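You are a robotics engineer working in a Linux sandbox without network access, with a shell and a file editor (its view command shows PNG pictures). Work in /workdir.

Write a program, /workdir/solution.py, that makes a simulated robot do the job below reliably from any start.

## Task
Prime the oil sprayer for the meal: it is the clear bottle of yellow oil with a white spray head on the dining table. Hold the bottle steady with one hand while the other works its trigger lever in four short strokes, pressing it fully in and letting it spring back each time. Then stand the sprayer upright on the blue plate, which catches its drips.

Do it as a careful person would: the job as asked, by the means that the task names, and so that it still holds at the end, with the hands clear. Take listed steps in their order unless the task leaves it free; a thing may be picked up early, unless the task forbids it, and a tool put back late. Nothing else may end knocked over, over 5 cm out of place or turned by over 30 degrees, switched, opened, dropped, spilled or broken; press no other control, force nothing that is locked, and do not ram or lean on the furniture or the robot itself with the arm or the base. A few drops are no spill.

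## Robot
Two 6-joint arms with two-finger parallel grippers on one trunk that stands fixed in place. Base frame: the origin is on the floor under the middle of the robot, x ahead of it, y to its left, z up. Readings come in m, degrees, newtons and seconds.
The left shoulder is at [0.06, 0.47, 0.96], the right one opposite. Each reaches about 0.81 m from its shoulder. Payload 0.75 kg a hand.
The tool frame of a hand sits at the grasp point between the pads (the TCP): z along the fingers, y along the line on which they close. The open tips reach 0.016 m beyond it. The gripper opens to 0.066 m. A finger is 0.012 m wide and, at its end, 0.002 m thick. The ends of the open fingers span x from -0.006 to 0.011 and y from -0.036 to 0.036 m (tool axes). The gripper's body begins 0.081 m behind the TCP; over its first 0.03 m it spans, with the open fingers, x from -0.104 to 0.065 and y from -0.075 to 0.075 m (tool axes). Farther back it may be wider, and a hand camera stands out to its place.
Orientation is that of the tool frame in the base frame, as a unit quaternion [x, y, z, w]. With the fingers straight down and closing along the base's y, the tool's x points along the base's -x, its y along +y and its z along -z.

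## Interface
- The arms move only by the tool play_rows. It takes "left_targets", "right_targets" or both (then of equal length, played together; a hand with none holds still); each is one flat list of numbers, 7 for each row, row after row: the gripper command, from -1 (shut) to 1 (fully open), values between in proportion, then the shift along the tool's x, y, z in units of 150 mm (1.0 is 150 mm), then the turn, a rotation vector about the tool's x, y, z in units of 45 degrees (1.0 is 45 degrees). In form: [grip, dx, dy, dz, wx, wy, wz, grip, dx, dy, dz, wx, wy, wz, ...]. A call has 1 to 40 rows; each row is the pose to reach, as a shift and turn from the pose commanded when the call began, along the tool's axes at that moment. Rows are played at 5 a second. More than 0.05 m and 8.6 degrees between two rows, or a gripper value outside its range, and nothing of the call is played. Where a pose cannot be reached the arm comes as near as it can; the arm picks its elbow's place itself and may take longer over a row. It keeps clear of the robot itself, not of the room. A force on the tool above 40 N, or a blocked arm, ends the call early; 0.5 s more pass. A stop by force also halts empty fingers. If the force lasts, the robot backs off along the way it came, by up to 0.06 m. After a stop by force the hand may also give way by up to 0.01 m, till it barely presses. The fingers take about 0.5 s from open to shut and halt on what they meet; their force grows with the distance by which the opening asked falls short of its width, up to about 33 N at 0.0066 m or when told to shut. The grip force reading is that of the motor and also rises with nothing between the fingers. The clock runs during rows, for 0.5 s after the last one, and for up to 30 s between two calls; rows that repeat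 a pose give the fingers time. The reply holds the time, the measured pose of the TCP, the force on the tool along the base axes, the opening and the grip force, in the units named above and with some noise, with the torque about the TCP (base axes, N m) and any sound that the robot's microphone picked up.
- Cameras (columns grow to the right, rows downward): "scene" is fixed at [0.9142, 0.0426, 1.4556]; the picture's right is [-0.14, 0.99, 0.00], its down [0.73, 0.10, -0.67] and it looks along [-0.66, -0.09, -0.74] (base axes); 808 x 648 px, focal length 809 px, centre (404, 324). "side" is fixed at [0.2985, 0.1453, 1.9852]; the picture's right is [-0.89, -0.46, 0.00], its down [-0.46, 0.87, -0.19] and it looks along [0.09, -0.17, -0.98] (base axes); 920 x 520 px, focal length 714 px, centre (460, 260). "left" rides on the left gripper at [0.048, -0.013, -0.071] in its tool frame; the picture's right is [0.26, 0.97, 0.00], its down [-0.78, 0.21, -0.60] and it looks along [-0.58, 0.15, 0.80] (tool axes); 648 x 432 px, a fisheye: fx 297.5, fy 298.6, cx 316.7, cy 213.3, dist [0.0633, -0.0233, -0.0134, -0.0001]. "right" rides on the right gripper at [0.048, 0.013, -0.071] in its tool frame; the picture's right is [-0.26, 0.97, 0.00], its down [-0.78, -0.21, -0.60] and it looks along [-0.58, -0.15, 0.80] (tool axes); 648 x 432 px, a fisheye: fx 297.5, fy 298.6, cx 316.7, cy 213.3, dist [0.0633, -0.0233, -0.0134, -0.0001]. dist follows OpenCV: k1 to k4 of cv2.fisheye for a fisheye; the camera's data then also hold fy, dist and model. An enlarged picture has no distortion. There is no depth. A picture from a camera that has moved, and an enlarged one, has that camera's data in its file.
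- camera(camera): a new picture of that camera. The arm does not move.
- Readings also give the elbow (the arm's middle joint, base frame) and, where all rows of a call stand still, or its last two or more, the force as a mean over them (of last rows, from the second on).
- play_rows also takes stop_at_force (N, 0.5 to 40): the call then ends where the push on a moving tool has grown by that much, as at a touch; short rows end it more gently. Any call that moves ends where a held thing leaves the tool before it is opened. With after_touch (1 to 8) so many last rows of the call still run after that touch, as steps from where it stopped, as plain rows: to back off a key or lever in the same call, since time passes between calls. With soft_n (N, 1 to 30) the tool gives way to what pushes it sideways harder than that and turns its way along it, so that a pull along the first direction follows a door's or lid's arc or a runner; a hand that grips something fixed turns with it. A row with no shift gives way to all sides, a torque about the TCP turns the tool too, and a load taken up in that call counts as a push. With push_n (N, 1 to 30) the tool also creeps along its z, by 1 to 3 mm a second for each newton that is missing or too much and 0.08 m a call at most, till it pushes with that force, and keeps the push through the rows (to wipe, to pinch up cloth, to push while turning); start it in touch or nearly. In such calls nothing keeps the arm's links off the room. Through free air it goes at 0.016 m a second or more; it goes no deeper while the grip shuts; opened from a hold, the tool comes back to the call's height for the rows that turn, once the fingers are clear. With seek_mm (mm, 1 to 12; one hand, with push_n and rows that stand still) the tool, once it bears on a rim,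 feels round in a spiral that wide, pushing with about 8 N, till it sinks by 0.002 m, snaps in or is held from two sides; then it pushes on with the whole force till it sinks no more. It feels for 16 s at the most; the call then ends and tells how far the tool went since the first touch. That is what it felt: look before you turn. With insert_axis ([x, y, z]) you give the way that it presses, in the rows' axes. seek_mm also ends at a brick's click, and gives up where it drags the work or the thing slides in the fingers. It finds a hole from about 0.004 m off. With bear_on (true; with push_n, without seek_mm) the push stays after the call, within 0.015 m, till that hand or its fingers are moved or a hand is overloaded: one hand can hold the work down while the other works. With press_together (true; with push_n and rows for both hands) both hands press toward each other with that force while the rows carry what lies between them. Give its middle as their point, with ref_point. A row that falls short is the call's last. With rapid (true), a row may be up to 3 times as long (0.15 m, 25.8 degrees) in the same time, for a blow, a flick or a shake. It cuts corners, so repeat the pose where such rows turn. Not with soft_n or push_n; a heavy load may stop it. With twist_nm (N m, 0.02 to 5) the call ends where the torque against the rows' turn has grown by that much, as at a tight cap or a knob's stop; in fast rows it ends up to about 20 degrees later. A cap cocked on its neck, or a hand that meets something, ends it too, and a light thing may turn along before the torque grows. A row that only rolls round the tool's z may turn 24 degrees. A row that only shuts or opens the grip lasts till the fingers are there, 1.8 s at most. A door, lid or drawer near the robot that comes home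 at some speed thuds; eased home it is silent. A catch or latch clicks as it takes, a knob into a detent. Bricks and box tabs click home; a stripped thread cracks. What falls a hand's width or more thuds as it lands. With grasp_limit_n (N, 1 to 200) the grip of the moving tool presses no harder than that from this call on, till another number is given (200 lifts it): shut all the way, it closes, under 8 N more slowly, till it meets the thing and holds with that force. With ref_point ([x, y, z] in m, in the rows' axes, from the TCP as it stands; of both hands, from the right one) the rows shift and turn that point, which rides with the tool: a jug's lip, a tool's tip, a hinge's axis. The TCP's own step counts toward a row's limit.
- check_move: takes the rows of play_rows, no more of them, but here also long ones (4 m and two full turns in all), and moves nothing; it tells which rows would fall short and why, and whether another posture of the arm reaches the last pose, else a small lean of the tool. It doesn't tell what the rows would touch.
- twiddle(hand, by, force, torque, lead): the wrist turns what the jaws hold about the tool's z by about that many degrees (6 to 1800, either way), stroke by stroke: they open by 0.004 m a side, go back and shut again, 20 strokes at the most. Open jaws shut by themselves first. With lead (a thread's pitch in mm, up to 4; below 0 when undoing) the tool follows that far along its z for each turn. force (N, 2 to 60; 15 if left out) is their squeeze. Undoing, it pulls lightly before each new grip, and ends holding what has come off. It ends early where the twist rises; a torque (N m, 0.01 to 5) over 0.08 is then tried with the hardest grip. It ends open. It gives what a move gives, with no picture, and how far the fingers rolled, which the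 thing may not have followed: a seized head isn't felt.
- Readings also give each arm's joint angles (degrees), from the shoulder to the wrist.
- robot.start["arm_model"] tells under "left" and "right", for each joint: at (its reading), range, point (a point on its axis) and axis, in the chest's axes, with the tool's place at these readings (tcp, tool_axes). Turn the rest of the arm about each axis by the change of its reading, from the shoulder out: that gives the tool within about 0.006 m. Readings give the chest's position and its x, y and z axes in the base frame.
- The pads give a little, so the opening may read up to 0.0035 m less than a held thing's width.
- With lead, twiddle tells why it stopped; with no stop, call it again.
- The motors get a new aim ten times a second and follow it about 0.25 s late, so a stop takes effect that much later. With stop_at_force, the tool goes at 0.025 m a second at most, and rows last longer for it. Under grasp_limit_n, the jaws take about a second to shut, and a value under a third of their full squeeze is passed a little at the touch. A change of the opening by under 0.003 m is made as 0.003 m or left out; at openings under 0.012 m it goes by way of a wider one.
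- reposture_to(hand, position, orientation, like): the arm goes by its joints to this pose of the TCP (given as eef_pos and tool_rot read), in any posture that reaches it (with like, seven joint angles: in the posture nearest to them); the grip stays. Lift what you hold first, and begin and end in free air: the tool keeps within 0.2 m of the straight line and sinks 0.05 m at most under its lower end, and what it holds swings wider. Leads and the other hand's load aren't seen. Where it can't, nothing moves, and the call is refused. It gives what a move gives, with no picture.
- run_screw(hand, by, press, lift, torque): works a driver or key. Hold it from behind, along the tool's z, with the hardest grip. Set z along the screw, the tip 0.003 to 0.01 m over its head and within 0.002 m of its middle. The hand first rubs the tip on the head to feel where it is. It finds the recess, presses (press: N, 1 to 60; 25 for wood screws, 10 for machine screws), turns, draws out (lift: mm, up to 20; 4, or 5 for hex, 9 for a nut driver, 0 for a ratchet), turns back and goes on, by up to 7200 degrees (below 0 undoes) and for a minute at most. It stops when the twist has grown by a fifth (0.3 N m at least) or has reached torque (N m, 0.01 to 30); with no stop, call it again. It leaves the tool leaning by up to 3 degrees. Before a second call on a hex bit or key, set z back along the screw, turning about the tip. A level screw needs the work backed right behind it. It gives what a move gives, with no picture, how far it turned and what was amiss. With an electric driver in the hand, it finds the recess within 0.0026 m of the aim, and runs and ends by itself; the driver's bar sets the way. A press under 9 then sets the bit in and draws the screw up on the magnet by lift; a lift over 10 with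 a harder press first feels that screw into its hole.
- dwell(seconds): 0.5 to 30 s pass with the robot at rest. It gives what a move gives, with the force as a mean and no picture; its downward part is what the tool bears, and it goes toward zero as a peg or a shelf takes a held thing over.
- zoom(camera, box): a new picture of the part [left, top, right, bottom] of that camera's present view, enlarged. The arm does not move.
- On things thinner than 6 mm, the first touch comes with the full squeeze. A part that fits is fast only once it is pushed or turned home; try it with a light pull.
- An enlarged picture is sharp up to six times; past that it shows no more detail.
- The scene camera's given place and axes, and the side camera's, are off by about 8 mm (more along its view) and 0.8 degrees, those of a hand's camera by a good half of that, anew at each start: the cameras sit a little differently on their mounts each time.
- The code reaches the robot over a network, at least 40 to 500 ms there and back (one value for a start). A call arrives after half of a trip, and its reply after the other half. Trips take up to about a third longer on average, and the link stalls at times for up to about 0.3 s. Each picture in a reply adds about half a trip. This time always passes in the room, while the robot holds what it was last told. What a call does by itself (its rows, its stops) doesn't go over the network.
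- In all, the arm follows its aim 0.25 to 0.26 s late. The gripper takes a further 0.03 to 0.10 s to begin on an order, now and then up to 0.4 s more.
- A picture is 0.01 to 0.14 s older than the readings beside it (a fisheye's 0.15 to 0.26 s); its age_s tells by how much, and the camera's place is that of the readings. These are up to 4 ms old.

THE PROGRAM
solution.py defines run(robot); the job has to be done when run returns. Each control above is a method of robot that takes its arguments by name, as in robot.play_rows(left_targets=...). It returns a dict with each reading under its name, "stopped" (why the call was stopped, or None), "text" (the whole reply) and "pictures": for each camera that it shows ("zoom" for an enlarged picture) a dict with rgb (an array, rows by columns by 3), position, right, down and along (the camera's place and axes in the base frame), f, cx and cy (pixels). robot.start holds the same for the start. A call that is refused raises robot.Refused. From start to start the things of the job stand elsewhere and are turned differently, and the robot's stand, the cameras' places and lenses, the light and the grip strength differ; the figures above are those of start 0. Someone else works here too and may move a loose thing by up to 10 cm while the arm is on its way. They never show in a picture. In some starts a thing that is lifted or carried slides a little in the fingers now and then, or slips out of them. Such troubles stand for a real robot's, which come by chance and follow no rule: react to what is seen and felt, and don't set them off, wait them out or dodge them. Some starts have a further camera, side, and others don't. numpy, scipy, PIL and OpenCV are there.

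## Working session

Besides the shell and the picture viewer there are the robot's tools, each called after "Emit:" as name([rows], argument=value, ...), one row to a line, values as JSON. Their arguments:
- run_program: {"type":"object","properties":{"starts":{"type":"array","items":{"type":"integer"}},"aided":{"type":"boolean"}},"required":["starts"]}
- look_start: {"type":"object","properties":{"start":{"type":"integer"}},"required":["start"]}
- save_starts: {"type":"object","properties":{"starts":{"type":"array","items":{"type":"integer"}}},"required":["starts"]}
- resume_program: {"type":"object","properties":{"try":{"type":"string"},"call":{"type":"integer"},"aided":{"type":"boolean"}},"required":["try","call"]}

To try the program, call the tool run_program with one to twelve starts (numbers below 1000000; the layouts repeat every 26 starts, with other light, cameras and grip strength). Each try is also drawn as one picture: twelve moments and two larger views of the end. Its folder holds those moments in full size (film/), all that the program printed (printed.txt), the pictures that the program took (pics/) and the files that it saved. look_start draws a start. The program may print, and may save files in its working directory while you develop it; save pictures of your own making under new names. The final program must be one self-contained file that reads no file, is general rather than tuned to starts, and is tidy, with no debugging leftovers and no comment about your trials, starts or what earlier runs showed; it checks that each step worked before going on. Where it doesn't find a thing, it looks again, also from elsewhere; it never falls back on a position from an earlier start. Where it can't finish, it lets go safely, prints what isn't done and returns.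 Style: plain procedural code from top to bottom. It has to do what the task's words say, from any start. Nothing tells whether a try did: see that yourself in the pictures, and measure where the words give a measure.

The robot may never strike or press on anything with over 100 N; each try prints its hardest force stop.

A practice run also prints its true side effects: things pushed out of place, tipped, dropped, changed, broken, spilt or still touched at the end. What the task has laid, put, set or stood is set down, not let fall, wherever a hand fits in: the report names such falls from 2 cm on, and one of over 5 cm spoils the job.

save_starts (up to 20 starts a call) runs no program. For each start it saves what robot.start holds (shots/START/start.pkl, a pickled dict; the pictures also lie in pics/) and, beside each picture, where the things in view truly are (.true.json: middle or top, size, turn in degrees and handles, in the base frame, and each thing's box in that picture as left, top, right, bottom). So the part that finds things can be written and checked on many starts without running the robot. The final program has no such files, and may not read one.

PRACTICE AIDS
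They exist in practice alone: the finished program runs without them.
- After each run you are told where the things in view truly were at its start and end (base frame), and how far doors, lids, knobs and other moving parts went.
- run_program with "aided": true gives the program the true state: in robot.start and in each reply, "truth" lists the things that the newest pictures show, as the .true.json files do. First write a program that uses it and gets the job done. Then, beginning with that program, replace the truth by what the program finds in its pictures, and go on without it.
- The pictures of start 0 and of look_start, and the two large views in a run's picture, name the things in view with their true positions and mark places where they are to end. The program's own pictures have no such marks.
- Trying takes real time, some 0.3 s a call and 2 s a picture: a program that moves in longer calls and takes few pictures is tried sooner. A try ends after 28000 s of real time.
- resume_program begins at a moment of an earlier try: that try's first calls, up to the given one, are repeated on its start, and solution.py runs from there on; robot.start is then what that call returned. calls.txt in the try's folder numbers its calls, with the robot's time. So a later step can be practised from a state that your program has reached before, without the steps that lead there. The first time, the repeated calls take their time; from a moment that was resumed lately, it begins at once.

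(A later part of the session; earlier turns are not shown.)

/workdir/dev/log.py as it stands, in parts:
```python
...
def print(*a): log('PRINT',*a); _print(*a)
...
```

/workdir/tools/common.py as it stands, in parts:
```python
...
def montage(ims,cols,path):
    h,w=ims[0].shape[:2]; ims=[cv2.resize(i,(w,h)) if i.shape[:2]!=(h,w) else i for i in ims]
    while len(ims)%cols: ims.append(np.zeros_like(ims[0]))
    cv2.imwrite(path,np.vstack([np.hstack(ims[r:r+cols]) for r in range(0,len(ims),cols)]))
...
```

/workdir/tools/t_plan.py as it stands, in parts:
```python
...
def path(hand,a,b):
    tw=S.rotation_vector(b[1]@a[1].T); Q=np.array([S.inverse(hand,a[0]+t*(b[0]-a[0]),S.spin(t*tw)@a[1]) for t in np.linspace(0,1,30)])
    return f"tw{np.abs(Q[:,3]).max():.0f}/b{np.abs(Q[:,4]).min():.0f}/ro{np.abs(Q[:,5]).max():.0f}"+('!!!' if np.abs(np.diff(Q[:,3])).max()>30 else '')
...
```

```bash
cd /workdir; ls runs | tail -30; cat tools/lg.sh tools/show.py tools/refit.py tools/st.py tools/common.py tools/t_plan.py; cut -c1-260 runs/021_start0/log.txt | head -90
```

```text
011_start0
012_start0
013_start0
014_start0
015_start0
015_start2
015_start3
015_start4
016_start4
017_start0
017_start13
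017_start18
017_start3
017_start6
017_start8
018_start0
018_start3
018_start8
019_start0
020_start0
020_start3
020_start8
021_start0
021_start10
021_start12
021_start24
021_start25
021_start4
021_start6
021_start8
#!/bin/bash
# lg.sh run_dir from-pattern [width]
sed -n "/$2/,\$p" /workdir/runs/$1/log.txt | sed '/^Traceback/,/^END/d' | cut -c1-${3:-260}
# show.py run_dir [indices...] : montage of the pictures the program took
import sys; sys.path.insert(0,'/workdir/tools')
from common import *
D=pickle.load(open(sys.argv[1]+'/data.pkl','rb'))
idx=[int(a) for a in sys.argv[2:]]
if not idx:
    for i,e in enumerate(D): print(i,e['n'],e['tag'],e['cam'])
else:
    ims=[]
    for i in idx:
        im=cv2.resize(D[i]['pic']['rgb'][:,:,::-1],(648,432)); cv2.putText(im,f"{i} {D[i]['cam']}",(5,20),0,.6,(0,0,255),2); ims.append(im)
    montage(ims,min(2 if len(ims)<5 else 3,len(ims)),'/tmp/a.png')
# refit.py run idx [run idx ...]: draw the fit from the true pose (shifted by the search) on hand pictures
import sys; sys.path.insert(0,'/workdir/tools')
from common import *
S=load_src(); ims=[]
a=sys.argv[1:]
for r,i in zip(a[::2],a[1::2]):
    e=run_data('/workdir/runs/'+r)[int(i)]; v=view_of(S,e); f,nz=true_foot(e['truth'])
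    p=S.fit_sprayer(v,S.upright(f,nz),0.06); print(r,i,e['tag'],np.round(p['foot']-f,3),np.round(np.degrees(p['axes'][:2,2]),1),p['quality'],e['mounts'][e['cam']]['quality'])
    ims.append(draw(S,v,p))
montage(ims,min(3,len(ims)),'/tmp/a.png')
# compact view of the strokes in a run's log
import sys,re
for r in sys.argv[1:]:
    print('==',r); last=''
    for l in open(f'/workdir/runs/{r}/log.txt'):
        l=l.strip()
        if l.startswith('push'): last=' '.join(l.split()[:5])
        elif l.startswith('trigger_angle'):
            m=re.match(r'trigger_angle (\S+) grip point in tool \[(.*?)\] axis \[(.*?)\] nozzle (\S+) \[true \(.*?,.*?,(.*?)\) nz \S+ tilt (\S+) trig (\S+)\]',l)
            if m: print(f"  {last or 'rest':26s} true {m[7]:5s} seen {m[1]:6s} tilt {m[6]} z {m[5]} grip {m[2]} ax {' '.join(m[3].split()[1:])} nz {m[4]}")
            else: print('  ',last,l[:150])
            last=''
        elif l.startswith(('TROUBLE','STOPPED','PRINT','REACH')): print('  ',l[:150])
import pickle,json,numpy as np,cv2,glob,os
def load_start(i):
    s=pickle.load(open(f'/workdir/shots/{i}/start.pkl','rb')); t={}
    for c in s['pictures']:
        for th in json.load(open(f'/workdir/shots/{i}/pics/000_{c}.true.json'))['things']: t[th['name']]=th
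    return s,t
def load_pic(path):
    p=json.load(open(path[:-4]+'.json')); p={k:(np.array(v) if isinstance(v,list) else v) for k,v in p.items()}
    p['rgb']=cv2.imread(path)[:,:,::-1].copy(); return p
def proj(p,X):
    d=np.asarray(X,float)-p['position']; x,y,z=d@p['right'],d@p['down'],d@p['along']
    if p.get('model')=='fisheye':
        r=np.hypot(x,y)+1e-12; t=np.arctan2(r,z); k=p['dist']; td=t*(1+k[0]*t**2+k[1]*t**4+k[2]*t**6+k[3]*t**8)
        return np.stack([p['cx']+p['f']*td*x/r,p['cy']+p['fy']*td*y/r],-1)
    z=np.maximum(z,1e-3)
    return np.stack([p['cx']+p['f']*x/z,p['cy']+p.get('fy',p['f'])*y/z],-1)
def montage(ims,cols,path):
    h,w=ims[0].shape[:2]; ims=[cv2.resize(i,(w,h)) if i.shape[:2]!=(h,w) else i for i in ims]
    while len(ims)%cols: ims.append(np.zeros_like(ims[0]))
    cv2.imwrite(path,np.vstack([np.hstack(ims[r:r+cols]) for r in range(0,len(ims),cols)]))
def wire(im,pic,O,taz,R=np.eye(3),col=(0,0,255),s=1):
    a=np.radians(taz); n=np.array([np.cos(a),np.sin(a),0]); m=np.array([-n[1],n[0],0]); th=np.linspace(0,2*np.pi,60)
    def dr(P): cv2.polylines(im,[np.round(((proj(pic,O+P@R.T)+0.5)*s-0.5)*8).astype(np.int32)],False,col,1,cv2.LINE_AA,3)
    for r,z in ((0.027,0.006),(0.027,0.095),(0.0225,0.135),(0.0235,0.172),(0.0235,0.232)): dr(np.stack([r*np.cos(th),r*np.sin(th),0*th+z],1))
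    for seg in ([(0.031,0,0.22),(0.046,0,0.18),(0.051,0,0.166)],[(0,.009,.24),(.038,.009,.24),(.038,-.009,.24),(0,-.009,.24)]): dr(np.array([q[0]*n+q[1]*m+[0,0,q[2]] for q in seg]))
def load_src(*names):
    import types
    m=types.ModuleType('sol'); files=sorted(glob.glob('/workdir/src/*.py'))
    src=''.join(open(f).read() for f in files if not names or any(n in f for n in names)); open('/tmp/_sol.py','w').write(src); exec(compile(src,'/tmp/_sol.py','exec'),m.__dict__); return m
def draw(S,view,pose,names=('oil','head','nozzle','trigger'),s=1,im=None):
    if im is None: im=cv2.resize((view['rgb'][:,:,::-1]*255).astype(np.uint8),None,fx=s,fy=s,interpolation=cv2.INTER_CUBIC)
    for n in names:
        P,_=S.placed_outline(view,pose,n)
        if len(P):
            for uv,ok in zip(S.project(view,P),S.in_sight(view,P)): cv2.circle(im,tuple(np.round(((uv+0.5)*s-0.5)*8).astype(int).tolist()),8,(0,0,255) if ok else (255,0,0),-1,cv2.LINE_AA,3)
    return im
def true_foot(t):
    o=t['oil sprayer']; a=np.radians(o['yaw']); return np.array([o['centre'][0]+0.004*np.cos(a),o['centre'][1]+0.004*np.sin(a),o['foot_top_z'][0]]),(o['yaw']+360)%360-180
def collected():
    out={}
    for f in sorted(glob.glob('/workdir/runs/00[89]_start*/data.pkl')):
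        d=pickle.load(open(f,'rb'))
        if len(d)>5: out[int(f.split('start')[1].split('/')[0])]={(e['tag'],e['cam']):e for e in d}
    return dict(sorted(out.items()))
def views_of(S,d):
    """calibrated views for one collected start"""
    gains={c:S.colour_gains(d['start',c]['pic']['rgb']) for c in('left','right','scene')}; mounts={}; V={}
    def pose(e,h): r=e['readings']; return np.array(r[h+'_eef_pos']),S.Rotation.from_quat(r[h+'_tool_rot']).as_matrix(),r[h+'_opening']
    for h in('left','right'): mounts[h]=S.calibrate_mount(S.make_view(d['start',h]['pic'],gains[h]),*pose(d['start',h],h))
    for (tag,c),e in d.items():
        v=S.make_view(e['pic'],gains[c]); V[tag,c]=v if c=='scene' else S.mounted(v,mounts[c],*pose(e,c))
    return V
def view_of(S,e):
    v=S.make_view(e['pic'],e['gains'][e['cam']]); h=e['cam']
    if h=='scene': return v
    return S.mounted(v,e['mounts'][h],*pose_e(S,e,h),e['readings'][h+'_opening'])
def pose_e(S,e,h): r=e['readings']; return np.array(r[h+'_eef_pos']),S.Rotation.from_quat(r[h+'_tool_rot']).as_matrix()
def run_data(path): return pickle.load(open(path+'/data.pkl','rb'))
import sys,time; sys.path.insert(0,'/workdir/tools')
from common import *
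S=load_src()
def path(hand,a,b):
    tw=S.rotation_vector(b[1]@a[1].T); Q=np.array([S.inverse(hand,a[0]+t*(b[0]-a[0]),S.spin(t*tw)@a[1]) for t in np.linspace(0,1,30)])
    return f"tw{np.abs(Q[:,3]).max():.0f}/b{np.abs(Q[:,4]).min():.0f}/ro{np.abs(Q[:,5]).max():.0f}"+('!!!' if np.abs(np.diff(Q[:,3])).max()>30 else '')
for i in range(26):
    s,T=load_start(i); f,nz=true_foot(T); pl=np.array([*T['side plate']['centre'][:2],.75])
    if 'mug' not in T: T['mug']={'centre':[.62,-.37 if i not in(9,18,22,25) else -.2]}
    ob=np.array([np.array([*T[n]['centre'][:2],.75])+[a,b,0] for n,r in(('mug',.015),('tea jug',.04)) if n in T for a,b in((r,0),(-r,0),(0,r),(0,-r))]).reshape(-1,3)
    sc=S.SimpleNamespace(foot=f,nozzle=nz,plate=pl,obstacles=ob); line=f'{i:2d}'; t0=time.time()
    for step in range(4):
        p=S.plan_grasp(sc,False); g=S.hold_pose(sc.foot,p.grasp); st=S.hold_pose(p.foot+S.HOVER*S.UP,p.direction)
        line+=f" | {p.hand[0]} g{p.grasp}->{p.direction} at {p.foot[:2].round(2)} side {p.side} c{p.cost:.1f} {path(p.hand,S.backed_off(g,.02),S.hold_pose(sc.foot,p.grasp,.08))} {path(p.hand,g,st)}"
        if p.side:
            pr=S.press_pose(S.upright(p.foot+S.HOVER*S.UP,p.direction+90*p.side),p.side,S.READY_GAP)
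            line+=f" lev {S.leverage(p.foot,p.direction+90):.2f} {path(S.OTHER[p.hand],S.backed_off(pr,-.03),pr)}"; break
        sc.foot=p.foot; sc.nozzle+=p.direction-p.grasp
    print(line)
>survey #0
  travel l [0.299 0.282 1.188] F[8.8, -8.5, 11.8] o0.066 err [-2.6  1.1  6.2] q[40.1, -18.6, 0.0, 86.5, -2.9, 93.1, 10.3] t2.1
  travel r [ 0.298 -0.283  1.187] F[7.2, 7.8, 11.7] o0.066 err [-3.7 -2.1  5.5] q[40.2, -18.8, 0.0, 86.8, -3.1, 93.3, 10.3] t3.5
  search_sprayer foot [ 0.5083 -0.1121  0.7574] lean [ 1.  -0.1] nz -0.0 q {'oil': 0.89, 'head': 0.64}
  search_sprayer foot [ 0.4723 -0.0986  0.7337] lean [ 4.1 -2.1] nz 0.2 q {'oil': 0.8, 'head': 0.35}
  search_sprayer None
  search_plate [0.522 0.078 0.75 ] 0.94 true [0.51, 0.07, 0.761]
<survey foot [ 0.503 -0.114  0.75 ] nz 148 plate [0.522 0.078 0.75 ] obst 29 [true (0.490,-0.125,0.750) nz 145 tilt 0 trig -0.0]
plan_grasp namespace(hand='right', grasp=np.int64(60), foot=array([ 0.50692297, -0.07626498,  0.75      ]), direction=np.float64(80.0), side=1, cost=np.float64(1.3670919925649199))
>grasp #5 right 60
  travel r [ 0.467 -0.227  1.143] F[-0.6, 1.6, 6.2] o0.066 err [ 0.3 -1.2  1.4] q[16.5, -7.6, 0.0, 119.5, -66.5, -39.9, 34.7] t11.9
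  travel r [ 0.436 -0.236  0.885] F[2.1, -0.6, 4.9] o0.066 err [ 2.5 -0.6  3. ] q[16.5, 14.8, 0.0, 131.6, -66.9, -40.0, 35.2] t13.2
  fit foot [ 0.5031 -0.1351  0.7347] lean [ 0.9 -2.9] nz 147.9 q {'oil': 0.71, 'head': 0.44}
  drive r [ 0.464 -0.208  0.842] F[-0.8, 1.4, -1.9] o0.066 err [-1.2  1.6 -1.8] [0.  0.2 0.6] t17.8 [true (0.490,-0.125,0.750) nz 145 tilt 0 trig -0.0]
  fit foot [ 0.5122 -0.138   0.7529] lean [-0.5 -0.9] nz 147.9 q {'oil': 0.73, 'head': 0.65}
  drive r [ 0.494 -0.173  0.865] F[-0.7, -0.3, 1.0] o0.066 err [ 1.4 -0.6  0.5] [ 0.1 -0.1 -0.1] t21.6 [true (0.490,-0.125,0.750) nz 145 tilt 0 trig -0.0]
  fit foot [ 0.5086 -0.1361  0.7539] lean [-0.3 -1. ] nz 147.9 q {'oil': 0.78, 'head': 0.6}
  drive r [ 0.508 -0.136  0.863] F[2.4, 0.8, -1.6] o0.066 err [ 0.3  1.5 -3. ] [ 0.   0.1 -0.1] t25.4 [true (0.494,-0.117,0.750) nz 129 tilt 0 trig -0.0]
  drive r [ 0.507 -0.139  0.861] F[-1.9, -1.9, -1.4] o0.066 err [-0.5 -1.2 -5.2] [-0.3  0.4 -0. ] t27.2 [true (0.494,-0.117,0.750) nz 129 tilt 0 trig -0.0]
  drive r [ 0.508 -0.138  0.862] F[-3.4, -3.0, -0.6] o0.066 err [-0.  -0.1 -3.9] [ 0.   0.3 -0.1] t29.1 [true (0.494,-0.117,0.750) nz 129 tilt 0 trig -0.0]
  drive r [ 0.508 -0.139  0.861] F[-2.2, -1.3, -0.2] o0.066 err [-0.  -0.8 -5. ] [-0.5  0.5 -0.1] t30.9 [true (0.494,-0.117,0.750) nz 129 tilt 0 trig -0.0]
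  fit foot [ 0.5105 -0.1278  0.7536] lean [-0.2 -0.7] nz 147.9 q {'oil': 0.74, 'head': 0.64}
  drive r [ 0.513 -0.128  0.87 ] F[0.4, -1.6, -0.1] o0.066 err [2.5 1.5 4.1] [ 0.5 -0.2 -0. ] t33.9 [true (0.494,-0.117,0.750) nz 129 tilt 0 trig -0.0]
  drive r [ 0.51  -0.13   0.862] F[-4.3, -3.7, -2.8] o0.066 err [-0.6 -0.4 -3.8] [-0.5  0.4 -0.1] t35.7 [true (0.494,-0.117,0.750) nz 129 tilt 0 trig -0.0]
  drive r [ 0.51  -0.127  0.867] F[4.6, 0.5, -1.0] o0.066 err [0.2 2.  1.5] [ 0.3 -0.5  0.4] t37.7 [true (0.494,-0.117,0.750) nz 129 tilt 0 trig -0.0]
  drive r [ 0.508 -0.129  0.863] F[-5.8, -2.6, -0.7] o0.066 err [-2.4  0.5 -2.7] [-0.2  0.3  0.2] t39.5 [true (0.494,-0.117,0.750) nz 129 tilt 0 trig -0.0]
  fit foot [ 0.5093 -0.1278  0.753 ] lean [ 0.1 -0.7] nz 147.9 q {'oil': 0.65, 'head': 0.6}
  set_grip r [ 0.508 -0.129  0.863] F[-2.7, -1.5, -0.7] o0.057 [true (0.493,-0.117,0.750) nz 130 tilt 0 trig -0.0]
  fit foot [ 0.5086 -0.1271  0.7532] lean [-0.1 -0.8] nz 147.9 q {'oil': 0.68, 'head': 0.6}
  fit_nozzle foot [ 0.5087 -0.1271  0.7533] lean [-0.1 -0.9] nz 126.7 q {'oil': 0.69, 'head': 0.58, 'nozzle': 0.4, 'trigger': 0.67}
<grasp grip point in tool [-2.1 -0.1 -0.4] axis [-55.3   0.  -15.2] nozzle 67.3 shift [ 0.006 -0.014  0.003] [true (0.493,-0.117,0.750) nz 130 tilt 0 trig -0.0]
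>carry #24 [ 0.507 -0.076  0.75 ] 80.0 0.034
  drive r [ 0.506 -0.127  0.89 ] F[-1.5, -1.9, -7.6] o0.057 err [-2.2 -0.1 -6.5] [-0.   0.8  0.1] t45.9 [true (0.492,-0.116,0.776) nz 130 tilt 1 trig -0.0]
  drive r [ 0.509 -0.127  0.893] F[2.9, 0.2, -7.0] o0.057 err [ 0.2 -0.  -3.8] [-0.3  0.2 -0.2] t47.7 [true (0.494,-0.116,0.778) nz 130 tilt 1 trig -0.0]
  drive r [ 0.513 -0.091  0.896] F[-6.5, -3.2, -3.1] o0.057 err [-0.2 -0.9 -0.6] [-0.2  0.1  0.1] t50.8 [true (0.497,-0.083,0.778) nz 149 tilt 2 trig -0.0]
>prime #27 1
  >approach_trigger #27 left 1
    travel l [0.538 0.07  1.117] F[-31.2, 13.0, -11.4] o0.066 err [ 0.5 -0.2 -0.6] q[23.9, 42.2, 0.0, 37.0, -117.9, -77.6, 74.5] t54.9
    travel l [0.494 0.09  0.929] F[4.6, -3.2, 5.3] o0.066 err [ 0.9  0.4 -0.4] q[23.8, 45.9, 0.0, 62.8, -118.3, -78.0, 75.0] t56.2
    fit foot [ 0.4935 -0.0793  0.7842] lean [-0.7 -1.2] nz 146.7 q {'oil': 0.86, 'head': 0.49}
    drive l [0.494 0.054 0.962] F[-16.8, 8.0, -0.4] o0.066 err [-0.5  0.2 -1.2] [0.1 0.1 0. ] t61.1 [true (0.498,-0.083,0.778) nz 149 tilt 2 trig -0.0]
    drive l [0.477 0.026 0.959] F[-17.1, 9.0, -1.1] o0.066 err [-0.8 -0.9  0.2] [ 0.   0.3 -0.2] t63.6 [true (0.498,-0.083,0.778) nz 149 tilt 2 trig -0.0]
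    set_grip l [0.478 0.026 0.96 ] F[-8.4, 4.9, 0.4] o0.0 [true (0.498,-0.083,0.778) nz 149 tilt 2 trig -0.0]
  <approach_trigger foot [ 0.5012 -0.0834  0.7859] lean [-1.9  1.1] nz 146.9 q {'head': 0.46, 'nozzle': 0.77, 'trigger': 0.68}
  trigger_angle 1.5 grip point in tool [-1.9  0.1 -0.8] axis [-55.3  -0.2 -15.2] nozzle 67.3 [true (0.498,-0.083,0.778) nz 149 tilt 2 trig -0.0]
  drive l [ 0.432 -0.044  0.956] F[-13.8, 11.1, -0.5] o0.0 err [-0.8  0.8 -3.4] [ 0.3  0.2 -0.3] t68.8 [true (0.498,-0.082,0.778) nz 149 tilt 2 trig -0.0]
  drive l [ 0.433 -0.045  0.958] F[-0.5, 1.1, -0.9] o0.0 err [ 0.6  0.  -1.6] [-0.2 -0.   0.2] t70.7 [true (0.498,-0.082,0.778) nz 149 tilt 2 trig -0.0]
  push 8 Fest 14.6 8.6 l F[8.2, -7.1, -2.6] dq [-0.6  0.   0.3 -3.1  6.7  0.2] mv [ 19. -11.  -2.] | r F[9.0, -3.2, -3.7] dq [-0.1 -0.   0.1  0.6  0.   0.1] mv [ 2. -1.  1.]
  trigger_angle 10.75 grip point in tool [-1.9  0.2 -0.9] axis [-55.2  -0.1 -15.5] nozzle 67.0 [true (0.500,-0.083,0.780) nz 149 tilt 1 trig 9.4]
  push 10.5 Fest 18.6 11.2 l F[-13.8, 5.0, -0.8] dq [-0.7  0.   0.2 -3.2  7.3 -0.1] mv [ 20. -12.  -2.] | r F[-0.4, -9.8, -2.5] dq [-0.1 -0.   0.   0.4  0.1  0.6] mv [ 2. -1.  1.]
  trigger_angle 11.25 grip point in tool [-1.9  0.2 -1.1] axis [-54.9  -0.2 -16.3] nozzle 66.9 [true (0.500,-0.084,0.780) nz 149 tilt 1 trig 10.4]
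  push 13.6 Fest 22.9 13.6 l F[-31.4, 18.4, 0.3] dq [-0.8 -0.  -0.1 -3.   7.9 -0.3] mv [ 21. -13.  -1.] | r F[15.6, -4.7, -3.0] dq [ 0.  -0.   0.   0.7  0.2  0.7] mv [ 2. -0.  1.]
  trigger_angle 12.5 grip point in tool [-1.8  0.  -1.3] axis [-54.6  -0.6 -17.2] nozzle 67.6 [true (0.500,-0.083,0.780) nz 149 tilt 1 trig 12.0]
  push 16.8 Fest 26.3 15.0 l F[-19.2, 7.9, -0.2] dq [-0.8 -0.  -0.1 -3.1  8.3 -0.1] mv [ 22. -14.  -1.] | r F[9.8, -7.7, -2.3] dq [ 0.4 -0.   0.1  1.1  0.   0.3] mv [-1.  3.  2.]
  trigger_angle 16.0 grip point in tool [-1.9 -0.1 -1.6] axis [-54.3  -1.1 -18.4] nozzle 67.8 [true (0.497,-0.081,0.779) nz 149 tilt 2 trig 15.7]
  push 19.0 Fest 28.9 16.4 l F[-33.2, 17.4, 0.8] dq [-0.8 -0.  -0.3 -3.1  8.7 -0.1] mv [ 23. -14.  -0.] | r F[22.2, -3.8, -3.0] dq [ 0.6  0.   0.1  1.2 -0.   0.2] mv [-2.  5.  2.]
  trigger_angle 19.25 grip point in tool [-2.  -0.2 -1.8] axis [-54.1  -1.7 -18.8] nozzle 67.9 [true (0.496,-0.080,0.779) nz 149 tilt 3 trig 17.9]
  push 21.0 Fest 31.7 18.0 l F[-13.8, 3.1, 0.4] dq [-0.9 -0.  -0.3 -3.4  9.3  0.1] mv [ 25. -16.  -0.] | r F[20.5, -7.6, -2.1] dq [ 0.7 -0.1  0.2  1.4  0.1  0.2] mv [-2.  5.  2.]
  trigger_angle 21.25 grip point in tool [-2.1 -0.3 -2. ] axis [-54.   -2.1 -19. ] nozzle 67.8 [true (0.496,-0.079,0.780) nz 149 tilt 4 trig 20.0]
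  trigger_angle 1.0 grip point in tool [-1.9 -0.3 -2.3] axis [-53.5  -2.4 -20.4] nozzle 68.4 [true (0.496,-0.083,0.776) nz 150 tilt 4 trig -0.0]
  drive l [ 0.432 -0.051  0.96 ] F[2.0, -1.1, -0.4] o0.0 err [-1.3 -0.1 -2.6] [ 0.4  0.  -0.5] t84.3 [true (0.497,-0.084,0.777) nz 150 tilt 4 trig -0.0]
  push 21.0 Fest 26.5 18.8 l F[-20.4, 10.3, 1.9] dq [-0.5 -0.   0.  -2.4  9.1  0.9] mv [ 27. -12.  -4.] | r F[17.2, -9.7, -5.0] dq [ 0.5 -0.2  0.2  1.2  0.  -0.2] mv [-1.  4.  3.]
  trigger_angle 21.0 grip point in tool [-1.9 -0.3 -2.4] axis [-53.3  -2.4 -20.9] nozzle 67.8 [true (0.496,-0.080,0.778) nz 150 tilt 6 trig 20.0]
  trigger_angle 0.0 grip point in tool [-1.7 -0.4 -2.9] axis [-52.3  -2.8 -23.1] nozzle 68.8 [true (0.497,-0.085,0.776) nz 150 tilt 7 trig -0.0]
  drive l [ 0.431 -0.054  0.961] F[-2.0, 2.3, -0.5] o0.0 err [-2.   1.3 -2.9] [ 0.5  0.4 -0.5] t89.5 [true (0.497,-0.085,0.776) nz 150 tilt 7 trig -0.0]
  drive l [ 0.433 -0.056  0.965] F[-4.4, 2.1, -1.3] o0.0 err [-0.3 -0.2  0.5] [-0.   0.  -0.2] t91.3 [true (0.497,-0.085,0.776) nz 150 tilt 7 trig -0.0]
  STOPPED play_rows stopped in row 4 (left hand): the force on the tool passed its limit at 40 N (the readings are from after the stop); the commanded pose is now the measured one | t: 93.1
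left_eef_pos: [0.4548, -0.0711, 0.9621]
left_tool_rot: [0.618, 0.426, -0.479, 0.454]
left_force: [4.9, -5.4, 0.4]
left_wrist_torque: [0.04, 0.04, 0.22]
left_opening: 0.0
left_gripper_force: 0.1
left_joint angles: [38.6, 53.2, 0.0, 57.1, -87.9, -62.5, 62.0]
left_elbow: [0.2761, 0.2981, 1.092]
  push 21.0 Fest 32.0 25.1 l F[4.9, -5.4, 0.4] dq [-1.   0.  -0.2 -2.2  9.   0.4] mv [ 22. -15.  -3.] | r F[6.9, -3.2, -2.1] dq [-0.9  0.1  0.1  1.   0.6  0.8] mv [ 9. -7. -0.]
  trigger_angle 3.5 grip point in tool [ 0.5 -0.4 -3.5] axis [-50.4  -2.9 -27. ] nozzle 69.6 [true (0.506,-0.093,0.773) nz 149 tilt 11 trig 3.5]
  TROUBLE the trigger does not go fully in
Traceback (most recent call last):
  File "solution.py", line 1111, in run
    try: _run(robot)
         ~~~~^^^^^^^
  File "solution.py", line 1045, in run
    handle_sprayer(job, scene)
    ~~~~~~~~~~~~~~^^^^^^^^^^^^
  File "solution.py", line 1032, in handle_sprayer
    prime(job, plan.side)
    ~~~~~^^^^^^^^^^^^^^^^
  File "solution.py", line 1076, in g
    try: r=f(*a,**k)
```

```bash
cd /workdir; python tools/st.py 021_start4 021_start6 021_start8 021_start25 021_start10 | cut -c1-140; tools/lg.sh 021_start25 '>grasp' 230 | head -60
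```

```text
== 021_start4
  rest                       true -0.0  seen -2.25  tilt 2 z 0.781 grip  2.2  0.4 -2.7 ax 0.7 -14.5 nz 88.2
  push 8 Fest 8.5 6.0        true 9.3   seen 9.0    tilt 2 z 0.781 grip  2.1  0.3 -2.9 ax 0.6 -14.8 nz 88.5
  push 10.6 Fest 11.0 8.3    true 12.5  seen 13.0   tilt 2 z 0.780 grip  2.1  0.3 -2.8 ax 0.5 -14.3 nz 88.8
  push 12.9 Fest 12.9 10.0   true 14.0  seen 14.5   tilt 2 z 0.782 grip  1.7  0.1 -2.9 ax -0.2 -13.8 nz 89.5
  push 15.3 Fest 14.6 11.5   true 17.4  seen 18.5   tilt 3 z 0.782 grip  1.6  0.2 -2.8 ax -0.6 -13.2 nz 90.2
  push 17.3 Fest 16.3 13.0   true 20.0  seen 21.5   tilt 3 z 0.781 grip  1.4  0.1 -2.8 ax -1. -12.8 nz 90.5
  rest                       true -0.0  seen 0.75   tilt 4 z 0.779 grip  1.3  0.1 -2.8 ax -1.1 -12.8 nz 90.7
  push 17.3 Fest 15.8 11.8   true 20.0  seen 21.5   tilt 5 z 0.779 grip  1.3  0.1 -2.7 ax -1.2 -11.5 nz 90.7
  rest                       true -0.0  seen 1.0    tilt 6 z 0.777 grip  1.4  0.1 -2.8 ax -1.3 -11.2 nz 90.5
  push 17.3 Fest 16.9 11.6   true 20.0  seen 21.25  tilt 6 z 0.778 grip  1.3  0.  -2.8 ax -1.5 -10.2 nz 90.0
  rest                       true -0.0  seen 1.25   tilt 7 z 0.775 grip  1.2  0.  -2.8 ax -1.7 -10.1 nz 90.1
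  push 17.3 Fest 16.5 11.9   true 20.0  seen 21.25  tilt 8 z 0.775 grip  1.3  0.  -2.8 ax -1.8 -9.1 nz 89.5
  rest                       true -0.0  seen 1.0    tilt 8 z 0.772 grip  1.3  0.1 -2.8 ax -1.8 -9. nz 89.3
== 021_start6
  rest                       true -0.0  seen 4.25   tilt 3 z 0.780 grip  3.2  0.1 -2.9 ax -0.2 -14.4 nz 96.9
  push 8 Fest 8.5 6.9        true 12.9  seen 14.75  tilt 2 z 0.782 grip  3.3  0.1 -2.8 ax -0.2 -13.5 nz 96.3
  push 10 Fest 10.6 8.3      true 16.5  seen 18.5   tilt 3 z 0.782 grip  3.3  0.1 -2.8 ax -0.3 -13.2 nz 96.2
  push 12 Fest 12.5 9.8      true 17.9  seen 19.75  tilt 3 z 0.782 grip  3.2  0.1 -2.8 ax -0.3 -13. nz 96.1
  push 14 Fest 14.1 11.3     true 20.0  seen 21.75  tilt 3 z 0.782 grip  3.2  0.1 -2.8 ax -0.3 -12.8 nz 95.9
  rest                       true -0.0  seen 3.75   tilt 3 z 0.780 grip  3.2  0.1 -2.8 ax -0.3 -12.8 nz 95.2
  push 14 Fest 13.0 10.0     true 20.0  seen 21.75  tilt 4 z 0.782 grip  3.3  0.1 -2.7 ax -0.5 -11.3 nz 95.3
  rest                       true -0.0  seen 3.0    tilt 5 z 0.780 grip  3.3  0.1 -2.7 ax -0.5 -11.2 nz 94.8
  push 14 Fest 13.9 10.4     true 20.0  seen 21.75  tilt 5 z 0.782 grip  3.3  0.1 -2.6 ax -0.7 -9.7 nz 94.9
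  rest                       true -0.0  seen 4.25   tilt 6 z 0.779 grip  3.4  0.1 -2.6 ax -0.7 -9.7 nz 94.3
  push 14 Fest 14.8 10.1     true 20.0  seen 21.5   tilt 6 z 0.781 grip  3.4  0.1 -2.5 ax -0.8 -8.5 nz 93.4
  rest                       true -0.0  seen 2.25   tilt 7 z 0.779 grip  3.4  0.1 -2.5 ax -0.7 -8.4 nz 93.0
== 021_start8
  rest                       true -0.0  seen -1.5   tilt 3 z 0.776 grip  0.2  0.2 -1.6 ax -0.2 -15.2 nz 88.3
  push 8 Fest 9.9 7.3        true 8.9   seen 9.0    tilt 2 z 0.779 grip  0.3  0.2 -1.6 ax -0.2 -15.2 nz 88.5
  push 10.7 Fest 13.1 10.0   true 10.9  seen 11.75  tilt 2 z 0.780 grip  0.2  0.2 -1.6 ax -0.3 -14.9 nz 88.9
  push 13.6 Fest 15.8 12.3   true 13.7  seen 14.0   tilt 3 z 0.779 grip -0.1  0.  -1.6 ax -1. -14.5 nz 88.6
  push 16.1 Fest 18.3 14.0   true 16.5  seen 17.25  tilt 3 z 0.779 grip -0.2  0.  -1.6 ax -1.2 -14.4 nz 88.8
  push 18.1 Fest 19.9 15.4   true 20.0  seen 21.0   tilt 3 z 0.779 grip -0.4 -0.1 -1.7 ax -1.6 -14.3 nz 89.1
  rest                       true -0.0  seen 0.25   tilt 3 z 0.777 grip -0.5 -0.1 -1.7 ax -1.8 -14.3 nz 89.0
  push 18.1 Fest 19.4 15.5   true 20.0  seen 21.0   tilt 5 z 0.778 grip -0.6 -0.1 -1.6 ax -2.1 -12.6 nz 89.5
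  rest                       true -0.0  seen 0.5    tilt 5 z 0.779 grip -0.6 -0.1 -1.7 ax -2.1 -12.7 nz 89.8
  push 18.1 Fest 18.1 14.5   true 20.0  seen 21.25  tilt 6 z 0.780 grip -0.6 -0.1 -1.6 ax -2.4 -11.1 nz 90.1
  rest                       true -0.0  seen 2.75   tilt 6 z 0.779 grip -0.6 -0.1 -1.7 ax -2.4 -11.2 nz 90.5
  push 18.1 Fest 18.8 13.9   true 20.0  seen 21.25  tilt 7 z 0.780 grip -0.6 -0.1 -1.6 ax -2.5 -10.2 nz 91.0
  rest                       true -0.0  seen 2.75   tilt 8 z 0.776 grip -0.6 -0.1 -1.7 ax -2.5 -10.2 nz 90.9
== 021_start25
  rest                       true -0.0  seen 2.0    tilt 1 z 0.777 grip -1.9  0.2 -1.3 ax -0.1 -14.8 nz 93.0
   TROUBLE the bottle is not between the fingers
== 021_start10
  rest                       true -0.0  seen 17.25  tilt 9 z 0.749 grip  0.1 -0.2  2.1 ax 0.6 -14.5 nz 77.2
  push 8 Fest 11.1 7.6       true 9.1   seen 20.25  tilt 9 z 0.750 grip  0.9 -2.2  1.7 ax 2.1 -14.2 nz 77.1
  push 10.6 Fest 13.6 10.1   true 10.5  seen 20.5   tilt 9 z 0.752 grip  0.6 -3.1  3.  ax 2.7 -14.8 nz 77.3
  push 13.6 Fest 16.7 12.6   true 13.6  seen 20.5   tilt 9 z 0.751 grip  0.3 -2.8  3.7 ax 3.7 -14.9 nz 77.2
  push 16.3 Fest 19.0 14.6   true 16.9  seen 12.25  tilt 9 z 0.752 grip  0.2 -2.1  4.3 ax 5.2 -15. nz 76.8
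  push 18.3 Fest 21.0 16.0   true 20.0  seen 14.5   tilt 10 z 0.752 grip  0.2 -1.8  4.8 ax 5.7 -15. nz 76.9
  rest                       true -0.0  seen 7.25   tilt 8 z 0.751 grip -0.7 -1.8  4.6 ax 5.5 -15.9 nz 77.1
  push 18.3 Fest 17.6 14.4   true 17.6  seen 13.25  tilt 9 z 0.754 grip -0.3 -2.2  5.2 ax 5.6 -15.6 nz 76.9
  push 20.3 Fest 15.7 14.9   true -0.0  seen 15.25  tilt 10 z 0.753 grip  0.4 -2.8  5.5 ax 5.7 -15.8 nz 77.1
  push 24 Fest 19.6 18.9     true -0.0  seen 14.75  tilt 10 z 0.754 grip  0.6 -3.1  5.9 ax 5.8 -15.9 nz 77.3
   TROUBLE the trigger does not go fully in
>grasp #5 right 55
  travel r [ 0.463 -0.146  1.154] F[0.6, 2.2, 6.5] o0.0659 err [ 0.3 -0.5  0.5] q[31.1, -2.6, 0.0, 114.0, -44.8, -29.5, 27.9] t15.7
  travel r [ 0.44  -0.16   0.884] F[2.0, 3.0, 5.1] o0.0659 err [1.5 0.1 2.2] q[31.0, 18.2, 0.0, 125.7, -45.7, -29.5, 28.9] t17.4
  fit foot [ 0.5352 -0.062   0.7508] lean [ 0.8 -0.3] nz 144.0 q {'oil': 0.69, 'head': 0.63}
  drive r [ 0.491 -0.127  0.862] F[-1.3, -0.9, -0.6] o0.0659 err [ 0.   0.8 -0.8] [ 0.   0.1 -0.2] t22.6 [true (0.518,-0.052,0.750) nz 148 tilt 0 trig -0.0]
  fit foot [ 0.5354 -0.0622  0.749 ] lean [-0.  -0.4] nz 144.1 q {'oil': 0.75, 'head': 0.66}
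  drive r [ 0.512 -0.093  0.859] F[-0.2, 0.6, -2.7] o0.0659 err [-1.8  1.1 -1.9] [-0.3  0.   0.2] t26.7 [true (0.518,-0.052,0.750) nz 148 tilt 0 trig -0.0]
  fit foot [ 0.5331 -0.0614  0.7484] lean [ 0.2 -0.3] nz 144.1 q {'oil': 0.6, 'head': 0.59}
  drive r [ 0.533 -0.062  0.858] F[2.3, 2.7, -3.8] o0.0659 err [-0.5  0.4 -2.5] [-0.1  0.1  0.1] t31.3 [true (0.518,-0.052,0.750) nz 148 tilt 0 trig -0.0]
  drive r [ 0.531 -0.062  0.857] F[-2.6, -1.6, -1.1] o0.0659 err [-2.  -0.2 -3.8] [-0.   0.3  0.4] t33.6 [true (0.518,-0.052,0.750) nz 148 tilt 0 trig -0.0]
  drive r [ 0.533 -0.062  0.857] F[2.4, 1.4, -1.7] o0.0659 err [-0.1 -0.1 -3. ] [-0.3  0.2 -0.2] t35.8 [true (0.518,-0.052,0.750) nz 148 tilt 0 trig -0.0]
  drive r [ 0.533 -0.062  0.859] F[6.2, 3.7, -2.2] o0.0659 err [-0.2  0.1 -1.7] [ 0.1  0.4 -0.3] t37.9 [true (0.518,-0.052,0.750) nz 148 tilt 0 trig -0.0]
  fit foot [ 0.5303 -0.0608  0.7481] lean [ 0.6 -0. ] nz 144.0 q {'oil': 0.5, 'head': 0.72}
  set_grip r [ 0.532 -0.061  0.858] F[2.3, 3.4, -1.4] o0.0569 [true (0.518,-0.053,0.750) nz 148 tilt 0 trig -0.0]
  fit foot [ 0.5308 -0.0613  0.7484] lean [0.5 0. ] nz 143.9 q {'oil': 0.46, 'head': 0.74}
  fit_nozzle foot [ 0.5311 -0.0611  0.7487] lean [ 0.4 -0.1] nz 147.5 q {'oil': 0.45, 'head': 0.66, 'nozzle': 0.37, 'trigger': 0.78}
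<grasp grip point in tool [-2.1 -0.1 -0.7] axis [-55.4   0.1 -14.7] nozzle 92.3 shift [ 0.012 -0.015 -0.002] [true (0.518,-0.053,0.750) nz 148 tilt 0 trig -0.0]
>carry #19 [ 0.519 -0.057  0.75 ] 82.5 0.034
  drive r [ 0.529 -0.06   0.888] F[-2.6, -1.2, -7.2] o0.0569 err [-1.9  0.7 -4.3] [-0.1  0.4  0.5] t45.9 [true (0.516,-0.052,0.779) nz 149 tilt 0 trig -0.0]
  drive r [ 0.532 -0.061  0.889] F[0.8, 0.9, -5.6] o0.0569 err [ 0.7 -0.4 -2.7] [-0.   0.1 -0.3] t48.1 [true (0.518,-0.053,0.780) nz 148 tilt 0 trig -0.0]
  drive r [ 0.532 -0.072  0.891] F[4.4, 2.2, -4.0] o0.0569 err [ 1.2 -0.4 -1. ] [-0.3 -0.4 -0.1] t51.5 [true (0.519,-0.067,0.777) nz 175 tilt 1 trig -0.0]
>prime #22 1
  >approach_trigger #22 left 1
    travel l [0.46  0.065 1.165] F[-1.1, -0.9, 4.2] o0.0659 err [ 0.1  0.1 -0.1] q[31.8, 10.2, 0.0, 88.5, -95.0, -41.7, 65.1] t55.4
    travel l [0.432 0.084 0.93 ] F[2.6, -1.4, 5.4] o0.0659 err [1.2 0.3 1.2] q[31.6, 23.0, 0.0, 104.6, -95.3, -42.4, 65.1] t56.8
    fit foot [ 0.5311 -0.0605  0.7775] lean [ 1.4 -1.5] nz 174.7 q {'oil': 0.74, 'head': 0.52}
    drive l [0.475 0.056 0.957] F[0.9, -0.5, -1.4] o0.0659 err [ 0.3 -0.5 -0.7] [0.2 0.2 0.2] t62.6 [true (0.518,-0.067,0.777) nz 175 tilt 1 trig -0.0]
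    drive l [0.465 0.018 0.948] F[-4.8, 1.6, -0.2] o0.0659 err [-1.4 -1.2 -0.8] [-0.1  0.1 -0.4] t66.0 [true (0.518,-0.067,0.777) nz 175 tilt 1 trig -0.0]
    set_grip l [0.466 0.018 0.948] F[1.3, -2.1, -1.4] o0.0 [true (0.518,-0.067,0.777) nz 175 tilt 1 trig -0.0]
  <approach_trigger foot [ 0.5281 -0.0652  0.7731] lean [ 1. -1.] nz 173.4 q {'head': 0.38, 'nozzle': 0.57, 'trigger': 0.79}
  trigger_angle 2.0 grip point in tool [-1.9  0.2 -1.3] axis [-55.4  -0.1 -14.8] nozzle 93.0 [true (0.518,-0.067,0.777) nz 175 tilt 1 trig -0.0]
  drive l [ 0.457 -0.066  0.95 ] F[1.2, -1.2, -1.0] o0.0 err [-1.7 -0.8 -0.8] [0.  0.2 0.1] t73.0 [true (0.518,-0.067,0.777) nz 175 tilt 1 trig -0.0]
  push 8 Fest 5.1 6.2 l F[-3.6, -0.6, -0.6] dq [ 0.6  0.1 -0.2 -6.8  5.7  3.9] mv [31.  8. -0.] | r F[15.2, 2.6, -5.6] dq [ 0.3 -0.1  0.2  0.  -0.2 -0.5] mv [-3.  2. -0.]
  TROUBLE the bottle is not between the fingers
```

```bash
cd /workdir; python - <<'E'
import pickle
D=pickle.load(open('runs/021_start25/data.pkl','rb'))
for i,e in enumerate(D): print(i,e['tag'],e['cam'],e['readings']['right_opening'],e['readings']['right_gripper_force'])
E
tail -5 runs/021_start25/calls.txt | cut -c1-300; ls runs/021_start25 runs/021_start25/film; cat runs/021_start25/printed.txt | tail
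```

```text
0 survey scene 0.0659 0.0
1 survey right 0.0659 0.0
2 survey left 0.0659 0.0
3 grasp right 0.0659 0.1
4 grasp right 0.0659 0.0
5 grasp right 0.0659 0.2
6 grasp right 0.0659 0.0
7 grasp right 0.0569 27.3
8 prime/approach_trigger left 0.0569 26.7
9 prime/approach_trigger left 0.0569 26.5
10 prime/approach_trigger left 0.0569 27.3
11 prime right 0.0569 26.5
29 66.5 s camera
30 69.2 s play_rows
31 69.7 s camera
32 73.0 s play_rows
33 75.2 s play_rows
runs/021_start25:
calls.txt
data.pkl
film
film.png
log.txt
pics
printed.txt
solution.py

runs/021_start25/film:
00_0s.png
01_5s.png
02_11s.png
03_17s.png
04_23s.png
05_31s.png
06_46s.png
07_51s.png
08_57s.png
09_63s.png
10_75s.png
11_75s.png
EXC Trouble('the bottle is not between the fingers')
```

View /workdir/runs/021_start25/film.png

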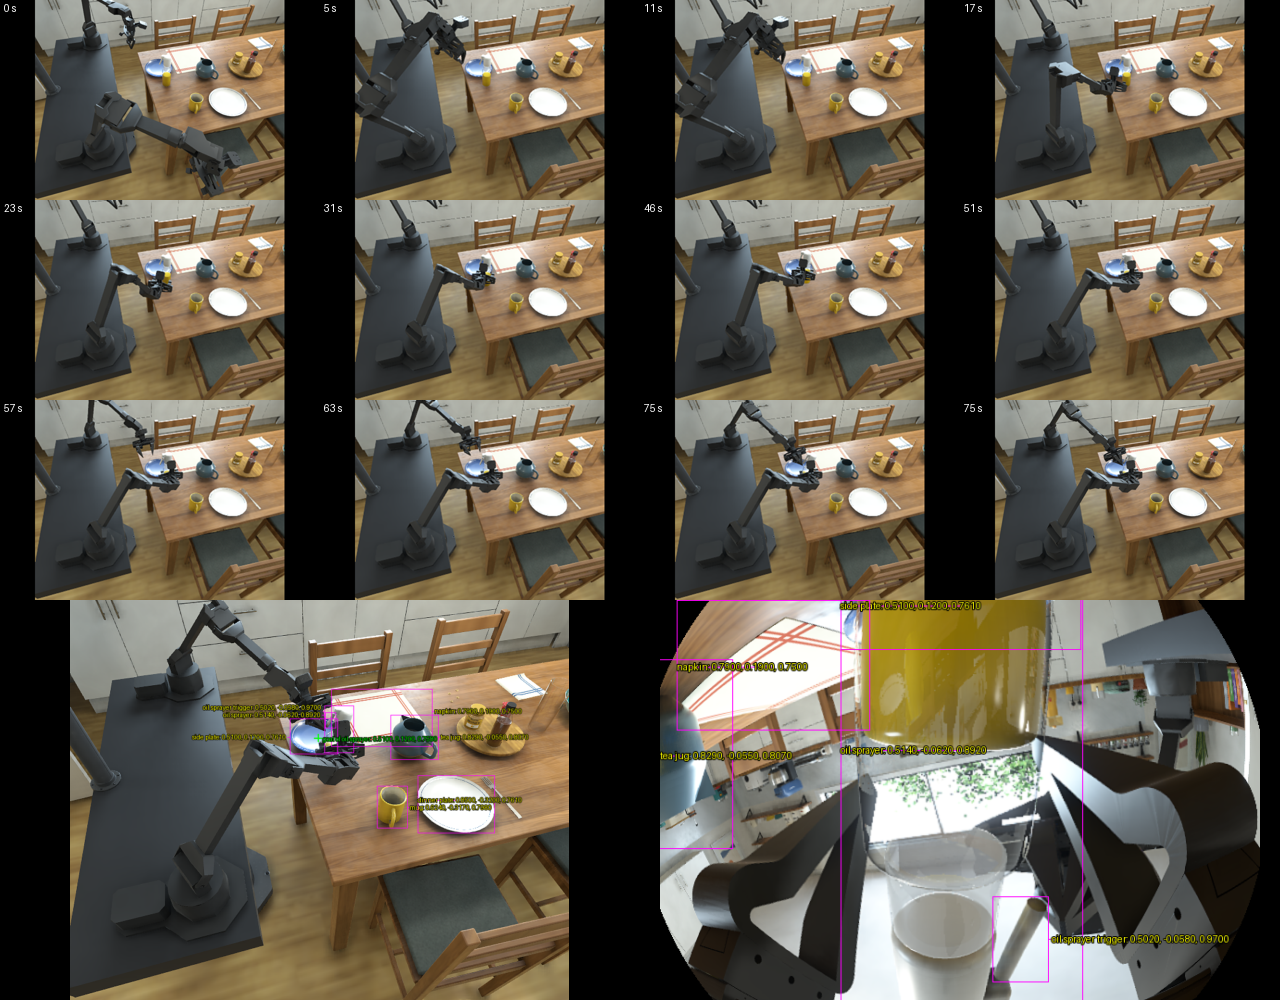

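```bash
cd /workdir; cp solution.py /tmp/sol_bak.py; cat > solution.py <<'E'
def run(robot):
    print(robot.start['text'][:1500])
    r=robot.dwell(seconds=1.0)
    print(r['right_opening'],r['right_gripper_force'])
E
```

```text
(no output)
```

Emit:
resume_program(try="021_start25", call=33)

```text
start 25: the program ran to its end; ended at 77 s after 1 calls; force stops 0; side effects: oil sprayer is still touched; oil sprayer trigger is still touched; picture: runs/022_start25/film.png
truly, at the start (base frame, m): oil sprayer middle [0.515, -0.05, 0.87], turned -32.0 degrees; oil sprayer trigger middle [0.483, -0.03, 0.943], turned to -0.0 degrees (shut 0.0, open 20.0); side plate middle [0.51, 0.12, 0.761], turned 90.0 degrees
truly, at the end (base frame, m): oil sprayer middle [0.514, -0.062, 0.892], turned -12.0 degrees; oil sprayer trigger middle [0.502, -0.058, 0.97], turned to 9.3 degrees (shut 0.0, open 20.0); side plate middle [0.51, 0.12, 0.761], turned 90.0 degrees; mug middle [0.624, -0.317, 0.798], turned -110.0 degrees; tea jug middle [0.829, -0.055, 0.807], turned -70.0 degrees; napkin middle [0.79, 0.19, 0.75], its own corners [[0.95, 0.03, 0.75], [0.95, 0.35, 0.75], [0.63, 0.35, 0.75], [0.63, 0.03, 0.75]], 100% lying open; dinner plate middle [0.85, -0.32, 0.761], turned 90.0 degrees
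truly, parts that move: oil sprayer trigger turns from 0 (shut) to 20 (open) degrees: -0 at the start, -0 to 9.3 on the way, 9.3 at the end
t: 75.2
left_eef_pos: [0.488, -0.0576, 0.9495]
left_tool_rot: [0.488, 0.575, -0.382, 0.535]
left_force: [-4.1, -0.6, -0.7]
left_wrist_torque: [-0.14, -0.09, -0.26]
left_opening: 0.0
left_gripper_force: 19.5
left_joint angles: [41.5, 44.1, 0.0, 77.6, -60.9, -39.8, 43.8]
left_elbow: [0.2481, 0.3042, 1.134]
right_eef_pos: [0.5282, -0.0696, 0.8909]
right_tool_rot: [-0.529, 0.592, 0.4, 0.458]
right_force: [15.4, 2.0, -4.6]
right_wrist_torque: [0.08, 0.35, 0.25]
right_opening: 0.0653
right_gripper_force: 26.4
right_joint angles: [25.2, 45.4, 0.0, 82.8, -82.2, -55.5, 53.1]
right_elbow: [0.291, -0.3611, 1.128]
left joints allow a turn about the tool's z of: [220.0, -130.0]
right joints allow a turn about the tool's z of: [120.0, -220.0]
chest position: [0.0002, -0.0, 0.96]
chest axes: [[1.0, 0.0, -0.0001], [0.0, 1.0, 0.0], [0.0001, 0.0, 1.0]]
0.0653 27.3
```

```bash
cd /workdir; cat > solution.py <<'E'
def run(robot):
    robot.camera(camera='right'); robot.camera(camera='scene'); robot.camera(camera='left')
    robot.zoom(camera='scene',box=[200,100,500,340])
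E
```

```text
(no output)
```

Emit:
resume_program(try="021_start25", call=33)

```text
start 25: the program ran to its end; ended at 78 s after 4 calls; force stops 0; side effects: oil sprayer is still touched; oil sprayer trigger is still touched; picture: runs/023_start25/film.png
truly, at the start (base frame, m): oil sprayer middle [0.515, -0.05, 0.87], turned -32.0 degrees; oil sprayer trigger middle [0.483, -0.03, 0.943], turned to -0.0 degrees (shut 0.0, open 20.0); side plate middle [0.51, 0.12, 0.761], turned 90.0 degrees
truly, at the end (base frame, m): oil sprayer middle [0.514, -0.062, 0.892], turned -12.0 degrees; oil sprayer trigger middle [0.502, -0.058, 0.97], turned to 9.3 degrees (shut 0.0, open 20.0); side plate middle [0.51, 0.12, 0.761], turned 90.0 degrees; mug middle [0.624, -0.317, 0.798], turned -110.0 degrees; tea jug middle [0.829, -0.055, 0.807], turned -70.0 degrees; napkin middle [0.79, 0.19, 0.75], its own corners [[0.95, 0.03, 0.75], [0.95, 0.35, 0.75], [0.63, 0.35, 0.75], [0.63, 0.03, 0.75]], 100% lying open; dinner plate middle [0.85, -0.32, 0.761], turned 90.0 degrees
truly, parts that move: oil sprayer trigger turns from 0 (shut) to 20 (open) degrees: -0 at the start, -0 to 9.3 on the way, 9.3 at the end
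```

```bash
cd /workdir; ls runs/023_start25/pics runs/021_start25/pics | grep png; python - <<'E'
import cv2,glob,sys
sys.path.insert(0,'tools')
from common import *
a=sorted(glob.glob('runs/021_start25/pics/*right.png'))[-1]
f=sorted(glob.glob('runs/023_start25/pics/*.png')); print(a,f)
ims=[cv2.resize(cv2.imread(p),(648,432)) for p in [a]+[x for x in f if 'right' in x][-1:]+[x for x in f if 'left' in x][-1:]+[x for x in f if 'zoom' in x][-1:]]
montage(ims,2,'/tmp/a.png')
E
```

```text
000_left.png
000_right.png
000_scene.png
000_side.png
004_scene.png
005_right.png
006_left.png
011_right.png
014_right.png
016_right.png
023_right.png
025_right.png
034_left.png
037_left.png
039_left.png
042_right.png
047_right.png
048_scene.png
049_left.png
050_zoom.png
runs/021_start25/pics/042_right.png ['runs/023_start25/pics/047_right.png', 'runs/023_start25/pics/048_scene.png', 'runs/023_start25/pics/049_left.png', 'runs/023_start25/pics/050_zoom.png']
```

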